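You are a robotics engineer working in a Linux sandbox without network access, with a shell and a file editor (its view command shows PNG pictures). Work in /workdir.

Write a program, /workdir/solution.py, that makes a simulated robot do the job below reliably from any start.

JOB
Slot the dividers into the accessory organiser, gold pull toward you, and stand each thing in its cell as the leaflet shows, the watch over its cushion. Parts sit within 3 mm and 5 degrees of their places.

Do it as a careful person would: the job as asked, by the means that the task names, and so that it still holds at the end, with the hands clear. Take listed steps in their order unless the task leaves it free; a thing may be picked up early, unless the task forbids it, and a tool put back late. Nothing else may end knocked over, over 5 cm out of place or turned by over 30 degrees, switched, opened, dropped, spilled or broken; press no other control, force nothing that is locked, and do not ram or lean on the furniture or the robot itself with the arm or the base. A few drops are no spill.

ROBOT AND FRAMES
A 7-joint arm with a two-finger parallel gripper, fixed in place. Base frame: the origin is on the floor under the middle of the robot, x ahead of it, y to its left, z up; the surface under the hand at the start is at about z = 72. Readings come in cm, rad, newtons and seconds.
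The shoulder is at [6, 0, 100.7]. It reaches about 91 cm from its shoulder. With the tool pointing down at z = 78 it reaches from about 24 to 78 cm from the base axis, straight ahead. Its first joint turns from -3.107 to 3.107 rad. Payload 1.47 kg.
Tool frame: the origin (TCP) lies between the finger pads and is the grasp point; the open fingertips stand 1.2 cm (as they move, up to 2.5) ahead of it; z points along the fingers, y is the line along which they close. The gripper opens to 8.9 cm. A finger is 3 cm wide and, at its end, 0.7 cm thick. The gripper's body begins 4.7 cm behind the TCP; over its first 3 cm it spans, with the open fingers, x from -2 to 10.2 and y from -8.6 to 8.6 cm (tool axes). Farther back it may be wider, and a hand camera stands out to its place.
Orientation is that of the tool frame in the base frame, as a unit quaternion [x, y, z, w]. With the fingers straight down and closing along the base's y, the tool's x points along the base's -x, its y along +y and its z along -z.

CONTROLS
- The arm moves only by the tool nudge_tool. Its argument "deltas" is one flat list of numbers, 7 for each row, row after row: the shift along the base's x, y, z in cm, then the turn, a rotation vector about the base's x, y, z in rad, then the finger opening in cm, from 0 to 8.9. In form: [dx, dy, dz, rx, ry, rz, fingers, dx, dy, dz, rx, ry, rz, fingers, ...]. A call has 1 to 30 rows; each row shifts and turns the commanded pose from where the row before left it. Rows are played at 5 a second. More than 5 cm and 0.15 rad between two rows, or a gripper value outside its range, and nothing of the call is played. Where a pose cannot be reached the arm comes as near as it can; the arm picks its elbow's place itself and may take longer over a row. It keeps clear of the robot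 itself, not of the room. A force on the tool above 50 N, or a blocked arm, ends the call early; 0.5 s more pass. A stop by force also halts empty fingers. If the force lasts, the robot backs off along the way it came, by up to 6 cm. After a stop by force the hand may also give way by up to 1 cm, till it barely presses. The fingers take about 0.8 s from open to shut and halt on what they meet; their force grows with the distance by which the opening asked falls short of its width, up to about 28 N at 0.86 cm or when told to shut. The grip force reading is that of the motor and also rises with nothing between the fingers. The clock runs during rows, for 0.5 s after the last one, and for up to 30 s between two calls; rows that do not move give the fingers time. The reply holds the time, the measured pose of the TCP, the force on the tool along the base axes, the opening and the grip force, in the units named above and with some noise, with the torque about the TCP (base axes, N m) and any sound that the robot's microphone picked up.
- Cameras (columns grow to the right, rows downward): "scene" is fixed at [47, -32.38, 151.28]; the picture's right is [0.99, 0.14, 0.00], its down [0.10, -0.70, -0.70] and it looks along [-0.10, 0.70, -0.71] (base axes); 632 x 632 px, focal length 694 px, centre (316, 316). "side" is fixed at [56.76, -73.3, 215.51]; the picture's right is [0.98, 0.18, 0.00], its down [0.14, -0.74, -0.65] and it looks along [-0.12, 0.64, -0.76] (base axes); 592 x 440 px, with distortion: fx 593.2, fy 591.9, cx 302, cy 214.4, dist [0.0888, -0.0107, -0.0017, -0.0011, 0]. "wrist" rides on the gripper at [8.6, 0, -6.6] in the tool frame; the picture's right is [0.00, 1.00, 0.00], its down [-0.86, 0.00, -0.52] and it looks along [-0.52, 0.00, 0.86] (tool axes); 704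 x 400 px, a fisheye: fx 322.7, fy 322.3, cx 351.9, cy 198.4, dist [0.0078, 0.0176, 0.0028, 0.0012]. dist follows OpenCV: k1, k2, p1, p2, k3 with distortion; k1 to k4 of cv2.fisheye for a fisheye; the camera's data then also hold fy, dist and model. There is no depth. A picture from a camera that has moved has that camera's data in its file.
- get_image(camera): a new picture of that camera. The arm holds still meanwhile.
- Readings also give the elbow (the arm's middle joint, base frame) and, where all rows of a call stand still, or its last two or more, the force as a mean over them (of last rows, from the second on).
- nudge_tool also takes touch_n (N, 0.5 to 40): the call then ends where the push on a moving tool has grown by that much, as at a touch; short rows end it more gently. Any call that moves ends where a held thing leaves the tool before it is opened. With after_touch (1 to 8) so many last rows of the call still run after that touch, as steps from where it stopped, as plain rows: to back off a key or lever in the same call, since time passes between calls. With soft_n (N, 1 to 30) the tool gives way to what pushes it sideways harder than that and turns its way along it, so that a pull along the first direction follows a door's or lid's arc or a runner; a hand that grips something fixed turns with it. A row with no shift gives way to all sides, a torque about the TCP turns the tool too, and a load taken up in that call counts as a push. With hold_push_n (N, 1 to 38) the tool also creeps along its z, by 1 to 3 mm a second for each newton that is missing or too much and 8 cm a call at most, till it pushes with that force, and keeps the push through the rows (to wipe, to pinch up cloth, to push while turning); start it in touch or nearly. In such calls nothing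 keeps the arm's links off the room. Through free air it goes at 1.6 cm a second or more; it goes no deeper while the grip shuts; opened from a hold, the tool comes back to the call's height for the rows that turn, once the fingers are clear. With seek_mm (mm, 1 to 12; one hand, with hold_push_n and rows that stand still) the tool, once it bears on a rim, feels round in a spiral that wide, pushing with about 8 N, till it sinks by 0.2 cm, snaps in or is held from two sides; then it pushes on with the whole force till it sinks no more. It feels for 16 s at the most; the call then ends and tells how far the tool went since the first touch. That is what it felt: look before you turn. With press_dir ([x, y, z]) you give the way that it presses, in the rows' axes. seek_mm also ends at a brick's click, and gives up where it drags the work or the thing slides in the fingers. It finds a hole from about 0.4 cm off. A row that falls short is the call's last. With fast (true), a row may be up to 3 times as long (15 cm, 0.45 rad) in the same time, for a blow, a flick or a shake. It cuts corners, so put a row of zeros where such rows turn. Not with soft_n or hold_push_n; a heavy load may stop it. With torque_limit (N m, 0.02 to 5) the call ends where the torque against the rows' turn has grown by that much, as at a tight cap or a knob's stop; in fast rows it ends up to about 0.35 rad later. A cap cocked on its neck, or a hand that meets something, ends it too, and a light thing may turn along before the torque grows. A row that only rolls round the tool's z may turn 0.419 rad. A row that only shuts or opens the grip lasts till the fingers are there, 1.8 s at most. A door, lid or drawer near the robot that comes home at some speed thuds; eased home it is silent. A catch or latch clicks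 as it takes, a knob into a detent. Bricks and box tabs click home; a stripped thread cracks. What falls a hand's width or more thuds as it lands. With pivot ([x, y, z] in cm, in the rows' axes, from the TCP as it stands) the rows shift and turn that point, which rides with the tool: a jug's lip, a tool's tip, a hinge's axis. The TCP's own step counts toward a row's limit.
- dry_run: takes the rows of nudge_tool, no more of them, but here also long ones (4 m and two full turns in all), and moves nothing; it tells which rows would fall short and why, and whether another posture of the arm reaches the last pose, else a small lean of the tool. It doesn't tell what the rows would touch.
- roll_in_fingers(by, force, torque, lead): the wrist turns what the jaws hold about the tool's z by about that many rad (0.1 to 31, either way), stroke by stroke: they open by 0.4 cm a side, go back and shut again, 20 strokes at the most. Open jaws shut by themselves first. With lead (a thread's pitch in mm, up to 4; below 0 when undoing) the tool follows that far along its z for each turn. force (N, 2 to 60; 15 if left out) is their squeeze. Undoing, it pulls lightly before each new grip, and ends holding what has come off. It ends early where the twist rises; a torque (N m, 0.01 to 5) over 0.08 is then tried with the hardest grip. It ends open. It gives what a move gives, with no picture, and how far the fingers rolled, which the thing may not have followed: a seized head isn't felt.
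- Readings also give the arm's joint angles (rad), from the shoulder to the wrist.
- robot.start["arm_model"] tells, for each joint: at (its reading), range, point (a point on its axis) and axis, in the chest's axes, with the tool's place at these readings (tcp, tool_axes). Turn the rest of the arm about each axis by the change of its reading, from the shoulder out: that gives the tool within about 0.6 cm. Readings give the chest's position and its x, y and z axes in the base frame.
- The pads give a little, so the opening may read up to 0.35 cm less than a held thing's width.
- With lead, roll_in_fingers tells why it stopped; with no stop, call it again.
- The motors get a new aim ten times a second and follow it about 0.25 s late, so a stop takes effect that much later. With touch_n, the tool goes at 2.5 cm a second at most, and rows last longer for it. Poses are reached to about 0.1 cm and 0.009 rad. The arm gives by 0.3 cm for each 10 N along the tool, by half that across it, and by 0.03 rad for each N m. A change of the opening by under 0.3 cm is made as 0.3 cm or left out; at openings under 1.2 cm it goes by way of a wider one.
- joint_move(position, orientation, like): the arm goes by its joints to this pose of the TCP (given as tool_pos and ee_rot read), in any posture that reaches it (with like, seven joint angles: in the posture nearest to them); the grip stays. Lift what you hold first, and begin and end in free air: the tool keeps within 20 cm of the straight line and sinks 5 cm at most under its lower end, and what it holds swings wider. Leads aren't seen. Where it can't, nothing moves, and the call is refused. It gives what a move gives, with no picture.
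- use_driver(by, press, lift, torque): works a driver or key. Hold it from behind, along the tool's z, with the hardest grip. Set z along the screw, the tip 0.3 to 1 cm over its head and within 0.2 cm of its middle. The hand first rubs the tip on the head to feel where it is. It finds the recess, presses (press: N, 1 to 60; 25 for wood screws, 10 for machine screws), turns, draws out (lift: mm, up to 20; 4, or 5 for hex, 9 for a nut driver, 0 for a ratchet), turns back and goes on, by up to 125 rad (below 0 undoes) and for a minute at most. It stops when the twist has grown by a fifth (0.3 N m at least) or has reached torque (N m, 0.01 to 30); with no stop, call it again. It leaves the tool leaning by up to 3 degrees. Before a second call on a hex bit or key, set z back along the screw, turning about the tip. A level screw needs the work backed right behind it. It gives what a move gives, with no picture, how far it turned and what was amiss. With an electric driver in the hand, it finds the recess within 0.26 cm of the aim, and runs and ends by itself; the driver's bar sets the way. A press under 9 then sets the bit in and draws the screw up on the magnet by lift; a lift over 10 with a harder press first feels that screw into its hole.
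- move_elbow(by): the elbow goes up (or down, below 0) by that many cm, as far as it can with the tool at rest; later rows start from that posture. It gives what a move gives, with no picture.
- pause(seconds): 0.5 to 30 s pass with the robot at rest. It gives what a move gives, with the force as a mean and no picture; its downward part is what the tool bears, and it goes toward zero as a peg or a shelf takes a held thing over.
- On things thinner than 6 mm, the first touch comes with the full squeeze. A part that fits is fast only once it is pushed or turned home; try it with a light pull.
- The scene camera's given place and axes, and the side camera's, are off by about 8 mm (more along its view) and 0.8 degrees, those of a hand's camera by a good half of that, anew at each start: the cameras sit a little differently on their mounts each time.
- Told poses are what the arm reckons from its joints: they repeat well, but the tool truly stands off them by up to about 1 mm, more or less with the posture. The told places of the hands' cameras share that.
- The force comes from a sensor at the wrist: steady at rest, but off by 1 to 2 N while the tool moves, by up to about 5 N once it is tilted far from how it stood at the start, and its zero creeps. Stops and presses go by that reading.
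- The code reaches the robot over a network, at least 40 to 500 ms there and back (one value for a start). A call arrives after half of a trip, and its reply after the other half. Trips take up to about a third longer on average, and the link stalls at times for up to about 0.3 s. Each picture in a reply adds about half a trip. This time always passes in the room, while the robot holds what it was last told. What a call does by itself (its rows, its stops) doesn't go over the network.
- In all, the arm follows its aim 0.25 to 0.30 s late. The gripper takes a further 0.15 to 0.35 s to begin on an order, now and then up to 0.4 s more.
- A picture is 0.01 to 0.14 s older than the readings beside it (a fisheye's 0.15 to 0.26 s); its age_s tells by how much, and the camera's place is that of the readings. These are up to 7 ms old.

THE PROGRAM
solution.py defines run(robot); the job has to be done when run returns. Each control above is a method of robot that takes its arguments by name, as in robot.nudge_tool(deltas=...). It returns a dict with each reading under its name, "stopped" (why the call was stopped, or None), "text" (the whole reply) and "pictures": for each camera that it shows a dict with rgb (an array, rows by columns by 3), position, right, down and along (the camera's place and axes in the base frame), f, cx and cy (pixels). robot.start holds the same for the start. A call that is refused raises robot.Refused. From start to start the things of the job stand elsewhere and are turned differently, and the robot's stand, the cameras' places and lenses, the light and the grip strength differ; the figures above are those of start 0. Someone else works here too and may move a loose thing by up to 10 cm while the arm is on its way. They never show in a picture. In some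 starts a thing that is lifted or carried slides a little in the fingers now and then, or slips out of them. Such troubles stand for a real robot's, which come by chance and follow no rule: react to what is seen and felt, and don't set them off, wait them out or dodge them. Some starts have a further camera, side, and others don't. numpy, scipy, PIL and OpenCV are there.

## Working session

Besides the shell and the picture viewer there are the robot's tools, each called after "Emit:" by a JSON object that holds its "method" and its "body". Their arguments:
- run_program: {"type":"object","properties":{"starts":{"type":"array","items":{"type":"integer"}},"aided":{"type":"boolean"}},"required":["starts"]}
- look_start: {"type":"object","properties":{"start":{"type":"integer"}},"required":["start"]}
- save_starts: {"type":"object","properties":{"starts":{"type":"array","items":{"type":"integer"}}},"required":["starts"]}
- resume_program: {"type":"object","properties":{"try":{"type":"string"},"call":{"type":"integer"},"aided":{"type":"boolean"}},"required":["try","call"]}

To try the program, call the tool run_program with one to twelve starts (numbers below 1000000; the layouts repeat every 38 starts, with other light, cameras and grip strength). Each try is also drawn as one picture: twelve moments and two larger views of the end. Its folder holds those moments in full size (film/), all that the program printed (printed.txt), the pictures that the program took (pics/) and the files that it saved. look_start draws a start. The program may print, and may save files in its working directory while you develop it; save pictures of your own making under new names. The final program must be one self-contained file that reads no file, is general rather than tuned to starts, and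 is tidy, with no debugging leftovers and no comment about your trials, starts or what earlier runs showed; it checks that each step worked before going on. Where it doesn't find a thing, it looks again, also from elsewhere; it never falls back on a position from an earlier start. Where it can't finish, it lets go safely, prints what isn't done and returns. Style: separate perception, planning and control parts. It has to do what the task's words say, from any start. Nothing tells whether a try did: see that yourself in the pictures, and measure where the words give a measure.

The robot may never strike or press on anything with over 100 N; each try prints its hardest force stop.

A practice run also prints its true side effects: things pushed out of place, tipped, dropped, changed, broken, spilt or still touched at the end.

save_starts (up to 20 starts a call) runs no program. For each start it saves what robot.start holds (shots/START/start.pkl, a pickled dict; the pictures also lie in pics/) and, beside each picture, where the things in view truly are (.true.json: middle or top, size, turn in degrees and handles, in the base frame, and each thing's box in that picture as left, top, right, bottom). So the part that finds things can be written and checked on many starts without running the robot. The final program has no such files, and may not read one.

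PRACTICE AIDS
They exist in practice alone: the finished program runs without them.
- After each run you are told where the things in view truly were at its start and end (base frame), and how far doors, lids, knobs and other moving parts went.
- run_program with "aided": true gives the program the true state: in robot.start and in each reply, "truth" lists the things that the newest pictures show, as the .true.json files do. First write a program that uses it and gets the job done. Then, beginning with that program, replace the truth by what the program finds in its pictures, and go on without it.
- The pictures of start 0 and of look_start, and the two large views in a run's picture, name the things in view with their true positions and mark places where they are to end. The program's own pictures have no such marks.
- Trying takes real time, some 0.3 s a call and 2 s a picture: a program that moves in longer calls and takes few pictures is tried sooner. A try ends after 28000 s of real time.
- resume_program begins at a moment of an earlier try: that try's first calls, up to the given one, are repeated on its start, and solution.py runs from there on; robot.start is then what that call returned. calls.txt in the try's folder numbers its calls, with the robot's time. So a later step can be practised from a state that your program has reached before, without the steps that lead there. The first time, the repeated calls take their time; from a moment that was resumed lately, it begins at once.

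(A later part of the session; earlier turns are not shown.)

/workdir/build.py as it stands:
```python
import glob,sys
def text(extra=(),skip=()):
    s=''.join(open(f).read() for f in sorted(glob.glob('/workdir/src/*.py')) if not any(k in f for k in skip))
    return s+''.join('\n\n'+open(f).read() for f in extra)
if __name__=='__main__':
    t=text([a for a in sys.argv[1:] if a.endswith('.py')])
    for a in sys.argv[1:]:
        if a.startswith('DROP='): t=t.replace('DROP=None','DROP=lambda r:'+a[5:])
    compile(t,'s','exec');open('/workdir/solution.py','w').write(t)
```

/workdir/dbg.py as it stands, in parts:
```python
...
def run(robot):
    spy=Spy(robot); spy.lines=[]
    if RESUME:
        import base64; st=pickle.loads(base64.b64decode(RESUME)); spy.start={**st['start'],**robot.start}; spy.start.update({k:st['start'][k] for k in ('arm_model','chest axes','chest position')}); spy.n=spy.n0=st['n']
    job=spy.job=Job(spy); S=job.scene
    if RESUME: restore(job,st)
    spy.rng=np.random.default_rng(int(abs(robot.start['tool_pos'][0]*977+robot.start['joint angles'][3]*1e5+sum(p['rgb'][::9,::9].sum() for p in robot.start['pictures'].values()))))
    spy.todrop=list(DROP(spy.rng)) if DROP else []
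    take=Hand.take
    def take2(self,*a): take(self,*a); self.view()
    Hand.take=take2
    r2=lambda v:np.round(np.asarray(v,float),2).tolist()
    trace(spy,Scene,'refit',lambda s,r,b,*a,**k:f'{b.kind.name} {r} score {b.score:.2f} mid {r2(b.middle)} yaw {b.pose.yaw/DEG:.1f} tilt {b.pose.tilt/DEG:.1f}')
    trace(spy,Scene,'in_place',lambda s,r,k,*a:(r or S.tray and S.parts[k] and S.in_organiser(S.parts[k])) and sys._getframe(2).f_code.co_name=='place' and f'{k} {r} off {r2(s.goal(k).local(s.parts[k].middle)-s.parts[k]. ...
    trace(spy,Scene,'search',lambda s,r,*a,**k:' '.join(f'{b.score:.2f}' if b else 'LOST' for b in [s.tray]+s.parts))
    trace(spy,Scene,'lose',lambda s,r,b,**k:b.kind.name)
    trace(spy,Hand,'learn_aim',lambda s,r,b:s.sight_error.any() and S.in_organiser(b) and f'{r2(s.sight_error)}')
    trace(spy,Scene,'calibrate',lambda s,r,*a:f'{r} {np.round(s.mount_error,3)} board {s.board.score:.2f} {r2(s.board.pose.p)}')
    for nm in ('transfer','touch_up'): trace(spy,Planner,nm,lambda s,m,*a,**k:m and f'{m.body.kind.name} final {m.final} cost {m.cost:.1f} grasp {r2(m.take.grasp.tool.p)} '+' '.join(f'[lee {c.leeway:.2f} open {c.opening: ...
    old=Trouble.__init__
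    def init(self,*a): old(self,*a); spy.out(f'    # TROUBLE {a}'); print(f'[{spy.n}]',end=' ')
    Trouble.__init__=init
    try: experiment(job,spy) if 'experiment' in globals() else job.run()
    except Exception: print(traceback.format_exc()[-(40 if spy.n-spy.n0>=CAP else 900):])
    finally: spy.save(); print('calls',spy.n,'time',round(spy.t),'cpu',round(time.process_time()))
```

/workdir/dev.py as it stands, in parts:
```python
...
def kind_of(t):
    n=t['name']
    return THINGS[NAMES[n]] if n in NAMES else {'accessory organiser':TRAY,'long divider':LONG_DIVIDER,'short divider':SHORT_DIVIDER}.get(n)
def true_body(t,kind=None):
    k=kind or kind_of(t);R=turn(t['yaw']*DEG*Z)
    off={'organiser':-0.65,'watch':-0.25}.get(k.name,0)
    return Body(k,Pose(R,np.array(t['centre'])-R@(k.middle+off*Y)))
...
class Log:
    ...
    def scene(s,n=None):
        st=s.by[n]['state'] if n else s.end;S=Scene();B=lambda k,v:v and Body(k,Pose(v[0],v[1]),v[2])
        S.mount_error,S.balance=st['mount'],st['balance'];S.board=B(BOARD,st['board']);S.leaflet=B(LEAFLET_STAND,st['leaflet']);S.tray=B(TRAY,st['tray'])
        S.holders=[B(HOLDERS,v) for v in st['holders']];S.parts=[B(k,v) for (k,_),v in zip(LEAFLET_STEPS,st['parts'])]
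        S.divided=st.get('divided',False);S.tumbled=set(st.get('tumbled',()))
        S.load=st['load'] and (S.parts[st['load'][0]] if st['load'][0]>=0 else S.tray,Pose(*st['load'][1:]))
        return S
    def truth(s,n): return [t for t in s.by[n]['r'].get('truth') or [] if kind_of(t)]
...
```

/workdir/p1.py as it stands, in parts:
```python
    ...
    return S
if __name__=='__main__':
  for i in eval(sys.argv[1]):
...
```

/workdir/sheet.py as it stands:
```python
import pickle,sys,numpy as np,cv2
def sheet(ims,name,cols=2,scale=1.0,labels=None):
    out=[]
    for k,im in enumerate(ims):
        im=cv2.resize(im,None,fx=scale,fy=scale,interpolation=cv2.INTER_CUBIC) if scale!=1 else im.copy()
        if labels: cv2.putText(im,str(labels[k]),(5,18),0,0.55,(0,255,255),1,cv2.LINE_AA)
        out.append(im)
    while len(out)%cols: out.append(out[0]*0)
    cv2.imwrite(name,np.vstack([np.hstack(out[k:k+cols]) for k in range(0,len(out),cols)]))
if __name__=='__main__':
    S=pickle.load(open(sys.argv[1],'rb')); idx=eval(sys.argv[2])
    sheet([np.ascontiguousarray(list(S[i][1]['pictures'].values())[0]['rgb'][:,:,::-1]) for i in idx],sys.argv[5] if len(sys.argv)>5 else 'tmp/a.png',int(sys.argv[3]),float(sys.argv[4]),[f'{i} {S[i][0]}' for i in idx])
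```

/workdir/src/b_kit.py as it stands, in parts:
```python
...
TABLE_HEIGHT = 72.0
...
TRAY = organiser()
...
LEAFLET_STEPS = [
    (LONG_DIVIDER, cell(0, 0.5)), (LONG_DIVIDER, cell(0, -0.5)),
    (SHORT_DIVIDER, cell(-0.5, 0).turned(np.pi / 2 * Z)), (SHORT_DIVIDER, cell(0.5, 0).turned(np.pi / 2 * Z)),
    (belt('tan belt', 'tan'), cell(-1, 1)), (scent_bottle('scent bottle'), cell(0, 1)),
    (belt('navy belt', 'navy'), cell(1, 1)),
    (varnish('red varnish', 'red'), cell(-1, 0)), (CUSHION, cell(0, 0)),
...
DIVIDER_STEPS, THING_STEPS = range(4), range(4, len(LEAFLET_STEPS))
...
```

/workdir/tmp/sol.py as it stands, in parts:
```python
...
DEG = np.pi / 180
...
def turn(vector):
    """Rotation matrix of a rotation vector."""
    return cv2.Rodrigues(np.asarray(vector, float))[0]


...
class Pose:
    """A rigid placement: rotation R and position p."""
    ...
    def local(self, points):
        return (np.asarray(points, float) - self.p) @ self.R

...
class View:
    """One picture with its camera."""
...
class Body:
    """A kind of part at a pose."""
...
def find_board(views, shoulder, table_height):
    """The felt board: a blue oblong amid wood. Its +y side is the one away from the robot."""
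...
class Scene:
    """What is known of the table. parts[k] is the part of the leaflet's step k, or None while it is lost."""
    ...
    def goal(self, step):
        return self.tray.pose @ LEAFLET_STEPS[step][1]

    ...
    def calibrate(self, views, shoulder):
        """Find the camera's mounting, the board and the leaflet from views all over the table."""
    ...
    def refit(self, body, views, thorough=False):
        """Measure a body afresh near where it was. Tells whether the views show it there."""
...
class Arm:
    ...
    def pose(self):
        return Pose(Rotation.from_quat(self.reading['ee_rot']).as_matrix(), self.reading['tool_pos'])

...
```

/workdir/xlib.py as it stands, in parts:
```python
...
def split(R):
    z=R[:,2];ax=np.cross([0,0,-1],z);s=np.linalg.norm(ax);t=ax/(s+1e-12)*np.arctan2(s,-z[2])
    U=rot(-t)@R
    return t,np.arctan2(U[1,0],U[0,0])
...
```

```bash
cd /workdir; cat src/d_fit.py; ls runs | tail -40 | tr '\n' ' '
```

```text
@dataclass(eq=False)
class Body:
    """A kind of part at a pose."""
    kind: Kind
    pose: Pose
    score: float = 0.0
    seen: float = 0.0  # how many whole outlines the score rests on

    @property
    def middle(self):
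        return self.pose.apply(self.kind.middle)

    @property
    def skin(self):
        return self.pose.apply(self.kind.skin)

    def hides(self, eye, points, grow=0.1):
        hidden = np.zeros(len(points), bool)
        sight = unit(points - eye)
        offset = self.middle - eye
        near = np.linalg.norm(np.cross(sight, offset), axis=1) < self.kind.reach + grow
        if near.any():
            local_eye, local = self.pose.local(eye), self.pose.local(points[near])
            hidden[near] = np.any([s.crossed(local_eye, local, grow) for s in self.kind.solids], 0)
        return hidden


def outline(kind, eye, spacing):
    """The visible edges of a kind from an eye in its own frame.

    Gives points, tangents, each point's solid (-1 on a mark), whether it is a ridge, and a weight.
    The tangents of a solid's edge run so that tangent x line of sight points out of it.
    """
    rows = []
    for index, solid in enumerate(kind.solids):
        sight = unit(solid.points - eye)
        ahead = unit(unit(sight).mean(0))
        right = unit(np.cross(X if abs(ahead[0]) < 0.7 else Y, ahead))
        flat = sight @ np.stack([right, np.cross(ahead, right)], 1) / np.maximum(sight @ ahead, 0.05)[:, None]
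        ring = cv2.convexHull(flat.astype(np.float32), returnPoints=False).ravel()
        lengths = np.linalg.norm(np.roll(sight[ring], -1, 0) - sight[ring], axis=1) + 1e-9
        points, tangents = resample(solid.points[ring], int(np.clip(lengths.sum() / spacing, 12, 160)), lengths)
        keep = np.ones(len(points), bool)
        beside = points + 0.06 * unit(np.cross(tangents, points - eye))
        beyond = eye + 3 * (beside - eye)
        for other in kind.solids:
            if other is not solid:
                keep &= ~(other.crossed(eye, beyond) if other.material == solid.material
                          else other.crossed(eye, beside))
        rows.append(np.column_stack([points, tangents, np.tile([index, 0, 1], (len(points), 1))])[keep])
    if kind.bore and not 0 <= eye[2] <= kind.height:
        for z in (0, kind.height):
            ring = circle(kind.bore, z)[::-1 if eye[2] < 0 else 1]
            points, tangents = resample(ring, int(np.clip(2 * np.pi * kind.bore / np.linalg.norm(eye) / spacing, 12, 120)))
            through = eye + (points - eye) * (kind.height - z - eye[2]) / (z - eye[2])
            keep = np.linalg.norm(through[:, :2], axis=1) < kind.bore
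            rows.append(np.column_stack([points, tangents, np.tile([0, 0, 1], (len(points), 1))])[keep])
    for mark in kind.marks:
        length = np.linalg.norm(np.roll(mark.path, -1, 0) - mark.path, axis=1).sum()
        count = int(np.clip(length / np.linalg.norm(mark.path[0] - eye) / spacing, 8, 120))
        points, tangents = resample(mark.path, count)
        front = points + 0.3 * unit(eye - points)
        keep = ~np.any([s.crossed(eye, front, -0.02) for s in kind.solids], 0)
        if not mark.ridge:
            across = 0.12 * unit(np.cross(tangents, points - eye))
            for side in (-1, 1):
                keep &= np.any([s.crossed(eye, eye + 3 * (points + side * across - eye)) for s in kind.solids], 0)
        rows.append(np.column_stack([points, tangents, np.tile([-1, mark.ridge, mark.weight], (count, 1))])[keep])
    table = np.vstack(rows)
    return table[:, :3], table[:, 3:6], table[:, 6].astype(int), table[:, 7] > 0, table[:, 8]


class EdgeScan:
    """How well the pictures support each edge point of a body, at a row of sideways offsets."""

    CONTRAST = np.array([1.0, 1.6, 1.6], np.float32)

    def __init__(self, body, views, blockers, step, span, spacing):
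        self.step, self.span = step, span
        self.seen = 0.0
        scans = [s for s in (self._scan(body, v, blockers, spacing) for v in views) if s is not None]
        self.count = sum(len(s[0]) for s in scans)
        if scans:
            self.support, self.sharp, self.motion, self.weight, marked = (np.concatenate(c) for c in zip(*scans))
            # Marks often do not show, so they can add to a score but hardly take from it.
            self.chance, self.whole = 0.15 * self.weight[marked].sum(), self.weight @ np.where(marked, 0.3, 1.0)

    def _scan(self, body, view, blockers, spacing):
        pose, kind = body.pose, body.kind
        if unit(body.middle - view.eye) @ view.camera.R[:, 2] < 0.2 and kind.reach < 10:
            return None
        points, tangents, solid, ridge, weight = outline(kind, pose.local(view.eye), spacing / view.focal[0])
        points, tangents = pose.apply(points), tangents @ pose.R.T
        pixels = view.project(points)
        keep = view.sees(pixels)
        for blocker in blockers:
            if keep.any():
                keep[keep] = ~blocker.hides(view.eye, points[keep] + 0.35 * unit(view.eye - points[keep]))
        if keep.sum() < 3:
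            return None
        self.seen += keep.mean()
        points, tangents, solid, ridge, weight, pixels = (a[keep] for a in (points, tangents, solid, ridge, weight, pixels))
        slope = (view.project(points[:, None] + 0.01 * np.eye(3)) - pixels[:, None]) / 0.01
        along = unit(np.einsum('ni,nij->nj', tangents, slope))
        normal = np.stack([along[:, 1], -along[:, 0]], 1)
        push = np.einsum('nij,nj->ni', slope, normal)
        motion = np.hstack([push, np.cross(points - body.middle, push)]) / self.step

        offsets = np.arange(-self.span - 3, self.span + 4) * self.step
        line = pixels[:, None] + offsets[:, None] * normal[:, None]
        image = view.colours(max(0.7, 0.5 * self.step))
        colour = sum(view.sample(image, line + k * along[:, None]) for k in (-1.3, 0, 1.3)) / 3

        def at(values, shift):
            return values[:, 3 + shift:values.shape[1] - 3 + shift]
        shade = colour * self.CONTRAST
        jump = np.linalg.norm(at(shade, 1) - at(shade, -1), axis=2)
        inner, outer = at(shade, 0) - at(shade, -2), at(shade, 0) - at(shade, 2)
        streak = np.sqrt(np.maximum((inner * outer).sum(2), 0))
        sharp = np.where(ridge[:, None], streak, jump)
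        around = ndimage.uniform_filter1d(sharp, 7, axis=1)
        support = np.clip(sharp - 0.5 * around, 0, None)
        support = support / (support + 0.06)
        for index in np.unique(solid[solid >= 0]):
            rows = solid == index
            if kind.solids[index].material:
                like = view.sample(view.likeness(kind.solids[index].material), line[rows])
                inside, outside = (at(like, -2) + at(like, -3)) / 2, (at(like, 2) + at(like, 3)) / 2
                support[rows] = support[rows] * (0.25 + 0.75 * inside) * (1 - 0.4 * outside) + 0.35 * (inside - outside)
        return support, sharp, motion, weight, solid < 0

    def score(self, moves):
        """Mean support after each of several small moves (shift, turn about the middle)."""
        index = np.clip(np.rint(moves @ self.motion.T).astype(int) + self.span, 0, 2 * self.span)
        return (self.support[np.arange(self.count), index] @ self.weight - self.chance) / self.whole

    def search(self, freedom, random):
        """The best supported move, by narrowing random search. Columns of freedom are its spreads."""
        mean, spread = np.zeros(freedom.shape[1]), np.eye(freedom.shape[1])
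        for count in (700, 300, 200, 150):
            tries = mean + random.standard_normal((count, len(mean))) @ spread
            tries[0] = mean
            elite = tries[np.argsort(0.004 * (tries ** 2).sum(1) - self.score(tries @ freedom.T))[:count // 25 + 2]]
            mean = (elite.mean(0) + elite[0]) / 2
            spread = np.linalg.cholesky(np.cov(elite.T) + 0.03 * spread.T @ spread).T
        return freedom @ elite[0]

    def polish(self, freedom):
        """The move that puts the edge points on the nearest crests, by robust least squares."""
        rows, motion = np.arange(self.count), self.motion @ freedom
        crest = (self.sharp >= np.roll(self.sharp, 1, 1)) & (self.sharp >= np.roll(self.sharp, -1, 1))
        crest[:, [0, -1]] = False
        nearness = np.exp(-0.5 * (np.arange(-self.span, self.span + 1) / 2.0) ** 2)
        merit = np.maximum(self.support, 0) * crest * nearness
        k = np.clip(merit.argmax(1), 1, 2 * self.span - 1)
        before, peak, after = (self.sharp[rows, k + d] for d in (-1, 0, 1))
        offset = k - self.span + np.clip(0.5 * (after - before) / (2 * peak - before - after + 1e-6), -0.5, 0.5)
        trust = self.weight * np.maximum(self.support[rows, k], 0) ** 2 * crest[rows, k]
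        move = np.zeros(freedom.shape[1])
        for scale in (1.5, 1.0, 0.7, 0.6):
            w = trust / (1 + ((offset - motion @ move) / scale) ** 2)
            move = np.linalg.solve(motion.T @ (motion * w[:, None]) + np.eye(len(move)), motion.T @ (w * offset))
        return freedom @ move


def freedom_of(body, shift, lift, tilt, spin):
    """Spreads of a body's pose: level shift, height, tilt and turn about its own axis."""
    R = body.pose.R
    spin = spin if body.kind.symmetry else 0
    columns = [np.r_[s * a, 0, 0, 0] for s, a in ((shift, X), (shift, Y), (lift, Z)) if s]
    columns += [np.r_[0, 0, 0, s * a] for s, a in zip((tilt, tilt, spin), R.T) if s]
    return np.stack(columns, 1)


def fit_body(body, views, freedom, blockers=(), searches=(2.0, 1.0), polishes=3, spacing=5.0):
    """Move a body till its edges lie on those in the pictures; its score tells how well they do."""
    random = np.random.default_rng(0)
    body = Body(body.kind, body.pose)

    def moved(move):
        return Body(body.kind, body.pose.turned(move[3:], body.middle).shifted(move[:3]))
    for k, step in enumerate(searches):
        scan = EdgeScan(body, views, blockers, step, 14, 1.5 * spacing)
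        if scan.count < 12:
            return body
        body = moved(scan.search(freedom * 0.5 ** k, random))
    for k in range(polishes + 1):
        scan = EdgeScan(body, views, blockers, 1.0, 4, spacing)
        if scan.count < 12:
            return body
        if k < polishes:
            body = moved(scan.polish(freedom))
    body.score, body.seen = float(scan.score(np.zeros((1, 6)))[0]), scan.seen
    return body
012_start9 013_start3 014_start42 014_start45 014_start57 014_start61 015_start100 015_start101 015_start102 016_start103 016_start104 016_start105 016_start106 016_start107 016_start108 017_start0 017_start12 017_start13 017_start2 017_start3 017_start9 018_start12 018_start2 018_start3 019_start12 019_start2 020_start2 021_start2 022_start109 022_start110 022_start111 023_start112 023_start113 023_start114 024_start115 024_start116 025_start118 025_start119 025_start120 025_start121 
```

```bash
cd /workdir; cat > bias.py <<'E'
from dev import *
A={};M={}
for run in sorted(glob.glob('runs/01[4-6]_*')+glob.glob('runs/02[23]_*')):
    if not os.path.exists(run+'/log.pkl'): continue
    L=Log(run);T={}
    for e in L.pics[-3:]:
        for t in L.truth(e['n']): T[(t['name'],tuple(t['centre']))]=t
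    T=list(T.values());tr=[t for t in T if kind_of(t) is TRAY]
    if not tr: continue
    tray=true_body(tr[0]);S=L.scene()
    # refine true tray frame with the dividers
    D=[true_body(t) for t in T if kind_of(t).plate]
    if len(D)==4:
        c=np.mean([d.middle for d in D],0)
        if np.linalg.norm((c-tray.pose.p)[:2])<0.2: tray.pose=Pose(tray.pose.R,np.r_[(c[:2]*2+tray.pose.p[:2])/3,tray.pose.p[2]])
    for k,(kind,place) in list(enumerate(LEAFLET_STEPS))[4:]:
        g=tray.pose@place;c=[t for t in T if kind_of(t) is kind]
        if not c or not S.parts[k] or not S.tray: continue
        off=g.local(true_body(c[0]).middle)-kind.middle;m=S.goal(k).local(S.parts[k].middle)-kind.middle
        if np.linalg.norm(off)<0.5: A.setdefault(kind.name,[]).append(off[:2]);M.setdefault(kind.name,[]).append(m[:2])
    print(run,'tray est-true',tray.pose.local(S.tray.pose.p) if S.tray else None)
for k in A:
    a,m=np.array(A[k]),np.array(M[k]);print(f'{k:18}',len(a),'true',a.mean(0),a.std(0),'max %.2f'%np.linalg.norm(a,axis=1).max(),'meas',m.mean(0),m.std(0),'meas-true',(m-a).mean(0),(m-a).std(0))
E
python3 bias.py
```

```text
runs/014_start42 tray est-true [ 0.25 -0.04  0.11]
runs/014_start45 tray est-true [-0.02 -0.03  0.05]
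runs/014_start57 tray est-true [-0.06  0.   -0.05]
runs/014_start61 tray est-true [ 0.07 -0.22  0.06]
runs/015_start100 tray est-true [ 0.06 -0.14  0.01]
runs/015_start101 tray est-true [-0.05 -0.03 -0.04]
runs/015_start102 tray est-true [-0.12 -0.08  0.13]
runs/016_start103 tray est-true [0.06 0.04 0.03]
runs/016_start104 tray est-true [-0.03  0.02  0.06]
runs/016_start105 tray est-true [ 0.08 -0.12 -0.05]
runs/016_start106 tray est-true [0.04 0.06 0.  ]
runs/016_start107 tray est-true [-0.02  0.03  0.05]
runs/016_start108 tray est-true [-0.08 -0.05  0.05]
runs/022_start109 tray est-true [ 0.05 -0.   -0.04]
runs/022_start110 tray est-true [-0.03 -0.03 -0.04]
runs/022_start111 tray est-true [-0.01 -0.03 -0.18]
runs/023_start112 tray est-true [ 0.02 -0.03 -0.04]
runs/023_start113 tray est-true [-0.09 -0.03  0.01]
runs/023_start114 tray est-true [-0.07 -0.11 -0.09]
tan belt           12 true [ 0.06 -0.03] [0.09 0.07] max 0.22 meas [ 0.03 -0.01] [0.11 0.08] meas-true [-0.03  0.02] [0.05 0.04]
scent bottle       11 true [-0.   -0.07] [0.11 0.06] max 0.23 meas [-0.02  0.01] [0.09 0.06] meas-true [-0.01  0.08] [0.05 0.03]
navy belt          11 true [ 0.01 -0.04] [0.05 0.08] max 0.15 meas [-0.05  0.03] [0.05 0.07] meas-true [-0.06  0.06] [0.05 0.05]
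red varnish        12 true [ 0.01 -0.01] [0.09 0.07] max 0.22 meas [0.01 0.04] [0.09 0.09] meas-true [-0.    0.05] [0.05 0.04]
watch cushion      12 true [-0.04 -0.04] [0.15 0.06] max 0.43 meas [-0.03  0.02] [0.13 0.06] meas-true [0.01 0.06] [0.04 0.04]
white varnish      11 true [0.03 0.  ] [0.07 0.09] max 0.17 meas [0.01 0.07] [0.07 0.06] meas-true [-0.02  0.06] [0.05 0.06]
purple ring case   11 true [-0.01 -0.03] [0.07 0.05] max 0.15 meas [0.02 0.02] [0.1  0.07] meas-true [0.02 0.05] [0.06 0.05]
balm pot           11 true [-0.04 -0.  ] [0.08 0.07] max 0.20 meas [-0.01  0.03] [0.09 0.09] meas-true [0.03 0.04] [0.05 0.05]
teal ring case     12 true [-0.04 -0.03] [0.12 0.07] max 0.26 meas [0.01 0.07] [0.13 0.06] meas-true [0.05 0.1 ] [0.07 0.04]
watch              9 true [-0.05 -0.03] [0.11 0.08] max 0.24 meas [-0.05  0.01] [0.11 0.1 ] meas-true [0.01 0.04] [0.03 0.06]
```

```bash
cd /workdir; cat runs/025_start120/pics/$(ls runs/025_start120/pics | grep json | tail -1) | head -c 900; echo; ls runs/025_start120/pics | head -12 | tr '\n' ' '; tail -12 runs/025_start120/calls.txt | cut -c1-200; sed -n 1,75p src/c_view.py
```

```text
{"position": [48.22, 16.94, 99.99], "right": [0.0058, -1.0, 0.0012], "down": [-0.9431, -0.0051, 0.3326], "along": [-0.3326, -0.0031, -0.9431], "f": 322.7, "cx": 351.9, "cy": 198.4, "fy": 322.3, "dist": [0.0078, 0.0176, 0.0028, 0.0012], "model": "fisheye", "age_s": 0.204}
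000_scene.json 000_scene.png 000_side.json 000_side.png 000_wrist.json 000_wrist.png 005_wrist.json 005_wrist.png 007_wrist.json 007_wrist.png 010_wrist.json 010_wrist.png 529 1087.7 s joint_move
530 1088.9 s nudge_tool
531 1089.1 s get_image
532 1091.2 s nudge_tool
533 1091.5 s get_image
534 1094.8 s nudge_tool
535 1095.0 s get_image
536 1097.3 s nudge_tool
537 1097.6 s get_image
538 1099.7 s nudge_tool
539 1099.9 s get_image
540 1107.7 s nudge_tool


# ======================================================================================
# Perception
# ======================================================================================

# The hand camera's nominal place in the tool frame (columns: right, down, along).
CAMERA_MOUNT = Pose(turn(-0.5435 * Y) @ np.stack([Y, -X, Z], 1), (8.64, -0.03, -6.65))


def fingertip_lead(opening):
    """How far the fingertips stand ahead of the TCP; the fingers swing on links."""
    return 1.2 + np.sqrt(5.5 ** 2 - (opening / 2 - 0.85) ** 2) - np.sqrt(5.5 ** 2 - 3.6 ** 2)


def finger_solids(opening):
    """The pads, fingers and links of the hand, in the tool frame."""
    tip, solids = fingertip_lead(opening), []
    for side in (-1, 1):
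        def y(offset):
            return side * (opening / 2 + offset)
        solids += [box((-1.5, 1.5), (y(0), y(0.7)), (tip - 4, tip)),
                   box((-1.4, 1.4), (y(0), y(1.5)), (tip - 5.5, tip - 0.7)),
                   Solid([(x, *yz) for x in (-1.6, 1.6) for yz in
                          ((y(0.5), tip - 4.0), (y(2.0), tip - 4.0), (y(4.2), -5.5), (y(4.2), -8), (0, -8))])]
    return solids


COLOUR_PITCH, COLOUR_ORIGIN, COLOUR_BINS = np.array([0.15, 0.02, 0.02]), np.array([-2.1, -1.2, -1.5]), (27, 150, 120)


@cache
def likeness_tables():
    """For each material and colour: how that material compares with the likeliest one, from 0 to 1."""
    colours = np.indices(COLOUR_BINS).reshape(3, -1).T * COLOUR_PITCH + COLOUR_ORIGIN
    odds = {}
    for material, (mean, triangle) in PALETTE.items():
        root = np.zeros((3, 3))
        root[np.tril_indices(3)] = triangle
        off = (((colours - mean) @ np.linalg.inv(root).T) ** 2).sum(1)
        odds[material] = ((1 + off / 6) ** -4.5 / np.linalg.det(root)).astype(np.float32)
    best = np.maximum(np.max(list(odds.values()), 0), 0.5)
    return {material: np.sqrt(value / best) for material, value in odds.items()}


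class View:
    """One picture with its camera."""

    def __init__(self, picture, opening=None, mount_error=np.zeros(6), balance=np.zeros(3)):
        self.rgb = picture['rgb']
        self.focal = np.array([picture['f'], picture.get('fy', picture['f'])])
        self.centre = np.array([picture['cx'], picture['cy']])
        self.fisheye = picture.get('model') == 'fisheye'
        self.dist = np.array(picture.get('dist', np.zeros(5)), float)
        axes = np.stack([picture['right'], picture['down'], picture['along']], 1)
        self.told = Pose(Rotation.from_matrix(axes).as_matrix(), picture['position'])
        self.tool = self.told @ CAMERA_MOUNT.inv()
        self.opening = opening
        self.correct(mount_error, balance)

    def correct(self, mount_error, balance):
        """Take account of how the camera sits on its mount, and of the felt's colour in its pictures."""
        self.camera = self.told @ Pose(turn(mount_error[3:]), mount_error[:3])
        self.eye = self.camera.p
        self.balance = balance
        self._valid = None
        self._cache = {}

    def project(self, points):
        q = self.camera.local(points)
        r = np.hypot(q[..., 0], q[..., 1]) + 1e-9
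        k = self.dist
        if self.fisheye:
            t = np.arctan2(r, q[..., 2])
            s = t * t
```

```bash
cd /workdir; cat > replay.py <<'E'
from dev import *
import json
def load(f):
    return dict(json.load(open(f[:-3]+'json')),rgb=np.ascontiguousarray(cv2.imread(f)[:,:,::-1]))
def replay(start,x,y,yaw):
    run=glob.glob(f'runs/*_start{start}')[-1]
    F=sorted(glob.glob(run+'/pics/*_wrist.png'),key=lambda f:int(os.path.basename(f).split('_')[0]))
    S=Scene();sh=np.array([6,0,100.7])
    S.board=find_board([View(load(f)) for f in glob.glob(run+'/pics/000_s*.png')],sh,TABLE_HEIGHT)
    S.calibrate([View(load(f),8.9) for f in F[1:13]],sh)
    V=[View(load(f),8.9,S.mount_error,S.balance) for f in F[-3:]]
    R=turn(yaw*DEG*Z);S.tray=Body(TRAY,Pose(R,np.array([x,y,72.9])+R@(0,0.65,0)));p0=S.tray.pose
    S.parts=[Body(k,S.tray.pose@p) for k,p in LEAFLET_STEPS];S.divided=True
    S.refit(S.tray,V);print(start,'tray',p0.local(S.tray.pose.p),round(S.tray.pose.yaw/DEG,2))
    for k in THING_STEPS:
        S.refit(S.parts[k],V);b=S.parts[k];print(f'  {b.kind.name:18}',S.goal(k).local(b.middle)-b.kind.middle,f'{b.score:.2f}')
    return S,V
if __name__=='__main__':
    for a in sys.argv[1:]: s,x,y,w=a.split();replay(s,float(x),float(y),float(w))
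E
python3 replay.py "120 46.5 17.1 -89" "121 22.6 44.1 -45"
```

```text
120 tray [-0.    0.02 -0.04] -89.4
  tan belt           [ 0.06 -0.    0.11] 1.04
  scent bottle       [0.15 0.03 0.1 ] 0.80
  navy belt          [ 0.02 -0.04  0.12] 1.09
  red varnish        [ 0.06 -0.08  0.01] 0.73
  watch cushion      [0.11 0.1  0.1 ] 1.06
  white varnish      [0.07 0.07 0.02] 0.84
  purple ring case   [-0.02  0.08  0.17] 0.87
  balm pot           [-0.    0.18 -0.07] 0.81
  teal ring case     [ 0.17  0.01 -0.05] 0.86
  watch              [-0.02  0.09  0.14] 1.00
121 tray [0.   0.16 0.03] -44.59
  tan belt           [0.11 0.   0.1 ] 1.07
  scent bottle       [-0.05  0.11  0.06] 0.80
  navy belt          [0.07 0.07 0.12] 1.12
  red varnish        [-0.13  0.07 -0.03] 0.76
  watch cushion      [0.1  0.07 0.1 ] 0.99
  white varnish      [0.06 0.08 0.02] 0.82
  purple ring case   [-0.01  0.07  0.1 ] 0.85
  balm pot           [ 0.14  0.03 -0.15] 0.81
  teal ring case     [-0.02  0.05  0.08] 0.97
  watch              [0.01 0.04 0.11] 1.01
```

```bash
cd /workdir; cat src/a_geometry.py; sed -n 75,181p src/c_view.py; cat src/g_reach.py
```

```text
"""Assemble the accessory organiser as its leaflet shows.

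The file has five parts: geometry, the kit's catalogue, perception, planning and control.
Lengths are in cm and angles in rad. A thing's own frame has its origin in the middle of its
foot and its z axis upright; the organiser's gold pull lies on its own -y side.
"""
import contextlib
import itertools
from dataclasses import dataclass, field, replace
from functools import cache, cached_property, partial

import cv2
import numpy as np
from scipy import ndimage
from scipy.optimize import least_squares
from scipy.spatial import ConvexHull, KDTree
from scipy.spatial.transform import Rotation

# ======================================================================================
# Geometry
# ======================================================================================

X, Y, Z = np.eye(3)
DEG = np.pi / 180


def unit(v):
    return v / (np.linalg.norm(v, axis=-1, keepdims=True) + 1e-12)


def wrap(angle, period=2 * np.pi):
    return (angle + period / 2) % period - period / 2


def turn(vector):
    """Rotation matrix of a rotation vector."""
    return cv2.Rodrigues(np.asarray(vector, float))[0]


def turn_vector(matrix):
    return Rotation.from_matrix(matrix).as_rotvec()


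def swing(a, b):
    """Shortest rotation vector that takes direction a to direction b."""
    axis = np.cross(a, b)
    sine = np.linalg.norm(axis)
    return axis / (sine + 1e-12) * np.arctan2(sine, np.dot(a, b))


class Pose:
    """A rigid placement: rotation R and position p."""

    def __init__(self, R=None, p=(0, 0, 0)):
        self.R = np.eye(3) if R is None else np.asarray(R, float)
        self.p = np.array(p, float)

    @staticmethod
    def flat(x, y, z=0.0, yaw=0.0):
        return Pose(turn(yaw * Z), (x, y, z))

    def __matmul__(self, other):
        return Pose(self.R @ other.R, self.R @ other.p + self.p)

    def inv(self):
        return Pose(self.R.T, -self.R.T @ self.p)

    def apply(self, points):
        return np.asarray(points, float) @ self.R.T + self.p

    def local(self, points):
        return (np.asarray(points, float) - self.p) @ self.R

    def shifted(self, offset):
        return Pose(self.R, self.p + offset)

    def turned(self, vector, about=None):
        """This pose rotated about a point, by default its own origin."""
        about = self.p if about is None else about
        rotation = turn(vector)
        return Pose(rotation @ self.R, about + rotation @ (self.p - about))

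    def levelled(self, about=None):
        return self.turned(swing(self.R[:, 2], Z), about)

    @property
    def yaw(self):
        upright = turn(swing(self.R[:, 2], Z)) @ self.R
        return np.arctan2(upright[1, 0], upright[0, 0])

    @property
    def tilt(self):
        return np.arccos(np.clip(self.R[2, 2], -1, 1))

    def gap_to(self, other):
        """Distance and angle to another pose."""
        return np.linalg.norm(other.p - self.p), np.linalg.norm(turn_vector(other.R @ self.R.T))


class Solid:
    """A convex body, given by its corner points."""

    def __init__(self, points, material=None):
        hull = ConvexHull(points)
        self.points = np.asarray(points, float)[hull.vertices]
        self.planes = np.unique(hull.equations.round(4), axis=0).astype(np.float32)
        self.material = material
        self.centre = (self.points.min(0) + self.points.max(0)) / 2
        self.radius = np.linalg.norm(self.points - self.centre, axis=1).max()

    def distance(self, points):
        """Signed distance to the nearest face plane: negative inside, never too large outside."""
        return (points @ self.planes[:, :3].T + self.planes[:, 3]).max(-1)

    def skin(self, spacing):
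        """Points spread over the surface, edges included."""
        rows = []
        for corners in self.points[ConvexHull(self.points).simplices]:
            count = int(np.linalg.norm(corners - np.roll(corners, 1, 0), axis=1).max() / spacing) + 2
            u, v = np.triu_indices(count)
            rows.append(np.stack([u, v - u, count - 1 - v], 1) / (count - 1) @ corners)
        points = np.vstack([self.points, *rows])
        return points[np.unique((points / (spacing, spacing, 0.6 * spacing)).round(), axis=0, return_index=True)[1]]

    def crossed(self, eye, points, grow=0.0):
        """Which of the segments from the eye to the points pass through the body."""
        normals = self.planes[:, :3]
        start = normals @ eye.astype(np.float32) + self.planes[:, 3] - np.float32(grow)
        rate = (points - eye).astype(np.float32) @ normals.T
        rate[np.abs(rate) < 1e-6] = 1e-6
        t = -start / rate
        enter = np.where(rate < 0, t, 0).max(1)
        leave = np.where(rate > 0, t, 1).min(1)
        return enter < np.minimum(leave, 1)


def box(xs, ys, zs, material=None):
    return Solid(np.array(list(itertools.product(xs, ys, zs)), float), material)


def circle(radius, z, count=32):
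    a = np.arange(count) * 2 * np.pi / count
    return np.stack([radius * np.cos(a), radius * np.sin(a), np.full(count, float(z))], 1)


def rounded_square(half, corner, z, count=5):
    quarter = np.linspace(0, np.pi / 2, count)
    arc = np.stack([half - corner + corner * np.cos(quarter), half - corner + corner * np.sin(quarter),
                    np.full(count, float(z))], 1)
    return np.vstack([arc @ turn(k * np.pi / 2 * Z).T for k in range(4)])


def lathe(profile, material=None):
    """A round body from (radius, height) pairs."""
    return Solid(np.vstack([circle(r, z) for r, z in profile]), material)


def square_column(profile, material=None):
    """A body with rounded upright edges from (half width, corner radius, height) triples."""
    return Solid(np.vstack([rounded_square(*row) for row in profile]), material)


def resample(path, count, lengths=None):
    """Evenly spaced points on a closed polygon, with their tangents."""
    step = np.roll(path, -1, 0) - path
    lengths = np.linalg.norm(step, axis=1) if lengths is None else lengths
    ends = np.cumsum(lengths)
    at = (np.arange(count) + 0.5) * ends[-1] / count
    k = np.searchsorted(ends, at)
    part = 1 - (ends[k] - at) / lengths[k]
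    return path[k] + step[k] * part[:, None], unit(step[k])
            s = t * t
            scale = t * (1 + s * (k[0] + s * (k[1] + s * (k[2] + s * k[3])))) / r
        else:
            depth = np.maximum(q[..., 2], 1e-3)
            s = np.minimum((r / depth) ** 2, 1.0)
            scale = (1 + s * (k[0] + s * k[1])) / depth
        return q[..., :2] * scale[..., None] * self.focal + self.centre

    def directions(self, pixels):
        """Unit rays of a fisheye's pixels, in the camera's frame."""
        xy = (pixels - self.centre) / self.focal
        r = np.linalg.norm(xy, axis=1) + 1e-9
        t, k = r.copy(), self.dist
        for _ in range(12):
            s = t * t
            t = r / (1 + s * (k[0] + s * (k[1] + s * (k[2] + s * k[3]))))
        return np.column_stack([xy * (np.sin(t) / r)[:, None], np.cos(t)])

    @property
    def valid(self):
        """Mask of the pixels that show the room rather than the hand or the lens's rim."""
        if self._valid is None:
            mask = np.zeros(self.rgb.shape[:2], np.uint8)
            mask[2:-2, 2:-2] = 1
            if self.fisheye:
                mask &= cv2.circle(np.zeros_like(mask), self.centre.astype(int), 340, 1, -1)
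            if self.opening is not None:
                for solid in finger_solids(self.opening):
                    pixels = self.project(self.tool.apply(solid.points))
                    outline = cv2.convexHull(pixels.round().astype(np.int32))
                    cv2.fillConvexPoly(mask, outline, 0)
                    cv2.polylines(mask, [outline], True, 0, 9)
            self._valid = mask
        return self._valid

    @staticmethod
    def sample(image, pixels, border=cv2.BORDER_REPLICATE):
        grid = pixels.astype(np.float32).reshape(-1, pixels.shape[-2] if pixels.ndim > 2 else 1, 2)
        values = cv2.remap(image, grid, None, cv2.INTER_LINEAR, borderMode=border)
        return values.reshape(pixels.shape[:-1] + image.shape[2:])

    def sees(self, pixels):
        return self.sample(self.valid, pixels, cv2.BORDER_CONSTANT) > 0

    def colours(self, blur=0.7):
        """Brightness and two colour ratios on a log scale, so that shade shifts only the first."""
        if blur not in self._cache:
            log = np.log(cv2.GaussianBlur(self.rgb.astype(np.float32), (0, 0), blur) + 12)
            self._cache[blur] = log @ np.array([[1 / 3, 1, 0], [1 / 3, -1, -1], [1 / 3, 0, 1]], np.float32)
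        return self._cache[blur]

    def likeness(self, material):
        """How much each pixel looks like a material."""
        if 'bins' not in self._cache:
            bins = np.rint((self.colours() - self.balance - COLOUR_ORIGIN) / COLOUR_PITCH).astype(int)
            self._cache['bins'] = np.ravel_multi_index(bins.transpose(2, 0, 1), COLOUR_BINS, 'clip').astype(np.int32)
        if material not in self._cache:
            self._cache[material] = likeness_tables()[material][self._cache['bins']]
        return self._cache[material]


def match_features(views):
    """Ray pairs of the same spots in different hand pictures: (view i, view j, ray i, ray j)."""
    sift = cv2.SIFT_create(2000, contrastThreshold=0.012, enable_precise_upscale=True)
    features = []
    for view in views:
        grey = np.sqrt(cv2.cvtColor(view.rgb, cv2.COLOR_RGB2GRAY) * 255.0).astype(np.uint8)
        keys, text = sift.detectAndCompute(grey, cv2.erode(view.valid, np.ones((15, 15), np.uint8)))
        features.append((view.directions(np.array([k.pt for k in keys])), unit(np.sqrt(text))))
    pairs = []
    for i, j in itertools.combinations(range(len(views)), 2):
        if np.linalg.norm(views[i].eye - views[j].eye) < 3:
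            continue
        likeness = features[i][1] @ features[j][1].T
        best = likeness.argmax(1)
        second, first = np.partition(likeness, -2, axis=1)[:, -2:].T
        good = (likeness.argmax(0)[best] == np.arange(len(best))) & (1 - first < 0.64 * (1 - second))
        pairs.append(np.column_stack([np.tile([i, j], (good.sum(), 1)), features[i][0][good], features[j][0][best[good]]]))
    return np.vstack(pairs)


def intersect_rays(views, pairs, error):
    """For each ray pair under a mount error: its miss in pixels, its crossing and the lesser range."""
    cameras = [v.told @ Pose(turn(error[3:]), error[:3]) for v in views]
    R, p = np.array([c.R for c in cameras]), np.array([c.p for c in cameras])
    i, j = pairs[:, 0].astype(int), pairs[:, 1].astype(int)
    a, b = np.einsum('nij,nj->ni', R[i], pairs[:, 2:5]), np.einsum('nij,nj->ni', R[j], pairs[:, 5:8])
    base = p[j] - p[i]
    lever = np.sqrt((np.cross(base, a) ** 2).sum(1) + (np.cross(base, b) ** 2).sum(1))
    miss = (np.cross(a, b) * base).sum(1) / lever * views[0].focal[0]
    cosine, along_a, along_b = (a * b).sum(1), (a * base).sum(1), (b * base).sum(1)
    range_a = (along_a - cosine * along_b) / (1 - cosine ** 2 + 1e-9)
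    range_b = (cosine * along_a - along_b) / (1 - cosine ** 2 + 1e-9)
    return miss, p[i] + a * range_a[:, None], np.minimum(range_a, range_b)


def calibrate_mount(views):
    """How the hand camera sits on its mount, and the cloud of spots that this was found from."""
    pairs, error = match_features(views), np.zeros(6)
    spread = np.array([0.5, 0.5, 0.6, 0.01, 0.01, 0.01])
    miss, _, distance = intersect_rays(views, pairs, error)
    pairs = pairs[(np.abs(miss) < 15) & (distance > 8)]
    for scale in (3.0, 1.0, 0.4):
        error = least_squares(lambda e: np.r_[intersect_rays(views, pairs, e)[0], 0.2 * e / spread], error,
                              loss='cauchy', f_scale=scale, x_scale=spread).x
    miss, cloud, _ = intersect_rays(views, pairs, error)
    return error, cloud[np.abs(miss) < 0.7]


# ======================================================================================
# Planning
# ======================================================================================

def pointing_down(heading):
    """Tool orientation with the fingers straight down and the camera on the heading's side."""
    return turn(heading * Z) @ np.diag([1.0, -1, -1])


def lean_and_heading(R):
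    lean = swing(-Z, R[:, 2])
    upright = turn(-lean) @ R
    return lean, np.arctan2(upright[1, 0], upright[0, 0])


class Kinematics:
    """Which tool poses the arm reaches with its elbow up, and the straight ways between them."""

    def __init__(self, start):
        model = start['arm_model']
        chest = Pose(np.array(start['chest axes']).T, start['chest position'])
        self.zero = np.array(model['at'])
        self.axes, self.points = np.array(model['axis']) @ chest.R.T, chest.apply(model['point'])
        self.tool = chest @ Pose(np.array(model['tool_axes']).T, model['tcp'])
        self.shoulder = self.points[1]
        self.low, self.high = (np.array(model['range']) + (0.2, -0.2)).T
        self.low[3:6], self.high[4] = (0.55, -1.4, 0.05), 1.4  # keep off the stretched elbow and the straight wrist

    def bearing(self, point):
        return np.arctan2(point[1] - self.shoulder[1], point[0] - self.shoulder[0])

    def inward(self, point):
        return unit((self.shoulder - point) * (1, 1, 0))

    def forward(self, joints):
        R, p = np.tile(np.eye(3), (len(joints), 1, 1)), np.zeros((len(joints), 3))
        axes, points = [], []
        for axis, point, angle in zip(self.axes, self.points, (joints - self.zero).T):
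            axes.append(R @ axis)
            points.append(R @ point + p)
            R = R @ Rotation.from_rotvec(np.outer(angle, axis)).as_matrix()
            p = points[-1] - R @ point
        return R @ self.tool.R, R @ self.tool.p + p, np.stack(axes, 1), np.stack(points, 1)

    def solve(self, poses):
        """Joint angles for tool poses, and which of the poses are reached."""
        goal_R, goal_p = np.array([q.R for q in poses]), np.array([q.p for q in poses])
        joints = np.tile([0, 0, 0, 1.5, 0, 1.4, 0.0], (len(poses), 1))
        joints[:, 0] = self.bearing((goal_p - 20 * goal_R[:, :, 2]).T)
        joints[:, 6] = wrap(joints[:, 0] - np.arctan2(goal_R[:, 1, 0] + goal_R[:, 0, 1], goal_R[:, 0, 0] - goal_R[:, 1, 1]))
        free = [0, 1, 3, 4, 5, 6]
        for _ in range(16):
            R, p, axes, points = self.forward(joints)
            error = np.hstack([(goal_p - p) / 30, Rotation.from_matrix(goal_R @ R.transpose(0, 2, 1)).as_rotvec()])
            slope = np.concatenate([np.cross(axes, p[:, None] - points) / 30, axes], 2)[:, free]
            step = np.linalg.solve(slope @ slope.transpose(0, 2, 1) + 2e-3 * np.eye(6), slope @ error[..., None])[..., 0]
            joints[:, free] += step / np.maximum(np.abs(step).max(1, keepdims=True) / 0.4, 1)
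        joints[:, 6] = wrap(joints[:, 6])
        off_base = np.linalg.norm(goal_p[:, :2] - self.shoulder[:2], axis=1) > 20
        return joints, (np.abs(error).max(1) < 3e-3) & off_base & np.all((joints > self.low) & (joints < self.high), 1)

    def reaches(self, poses):
        return self.solve(poses)[1]

    def line(self, a, b, step=4.5, angle=0.14):
        """Poses from a on to b, turning the way that keeps the last joint within its range."""
        (lean_a, heading_a), (lean_b, heading_b) = lean_and_heading(a.R), lean_and_heading(b.R)
        spin = wrap(heading_b - heading_a)
        if abs(spin) > 0.3:
            bearing_a, bearing_b = self.bearing(a.p - 20 * a.R[:, 2]), self.bearing(b.p - 20 * b.R[:, 2])
            spin = wrap(bearing_b - bearing_a) - wrap(bearing_b - heading_b) + wrap(bearing_a - heading_a)
        count = int(np.ceil(max(np.linalg.norm(b.p - a.p) / step, np.hypot(spin, np.linalg.norm(lean_b - lean_a)) / angle, 1)))
        while True:
            poses = [Pose(turn(lean_a + t * (lean_b - lean_a)) @ pointing_down(heading_a + t * spin), a.p + t * (b.p - a.p))
                     for t in np.arange(1, count + 1) / count]
            if all(q.gap_to(r)[1] <= angle + 0.005 for q, r in zip([a] + poses, poses)):
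                return poses
            count += 1
```

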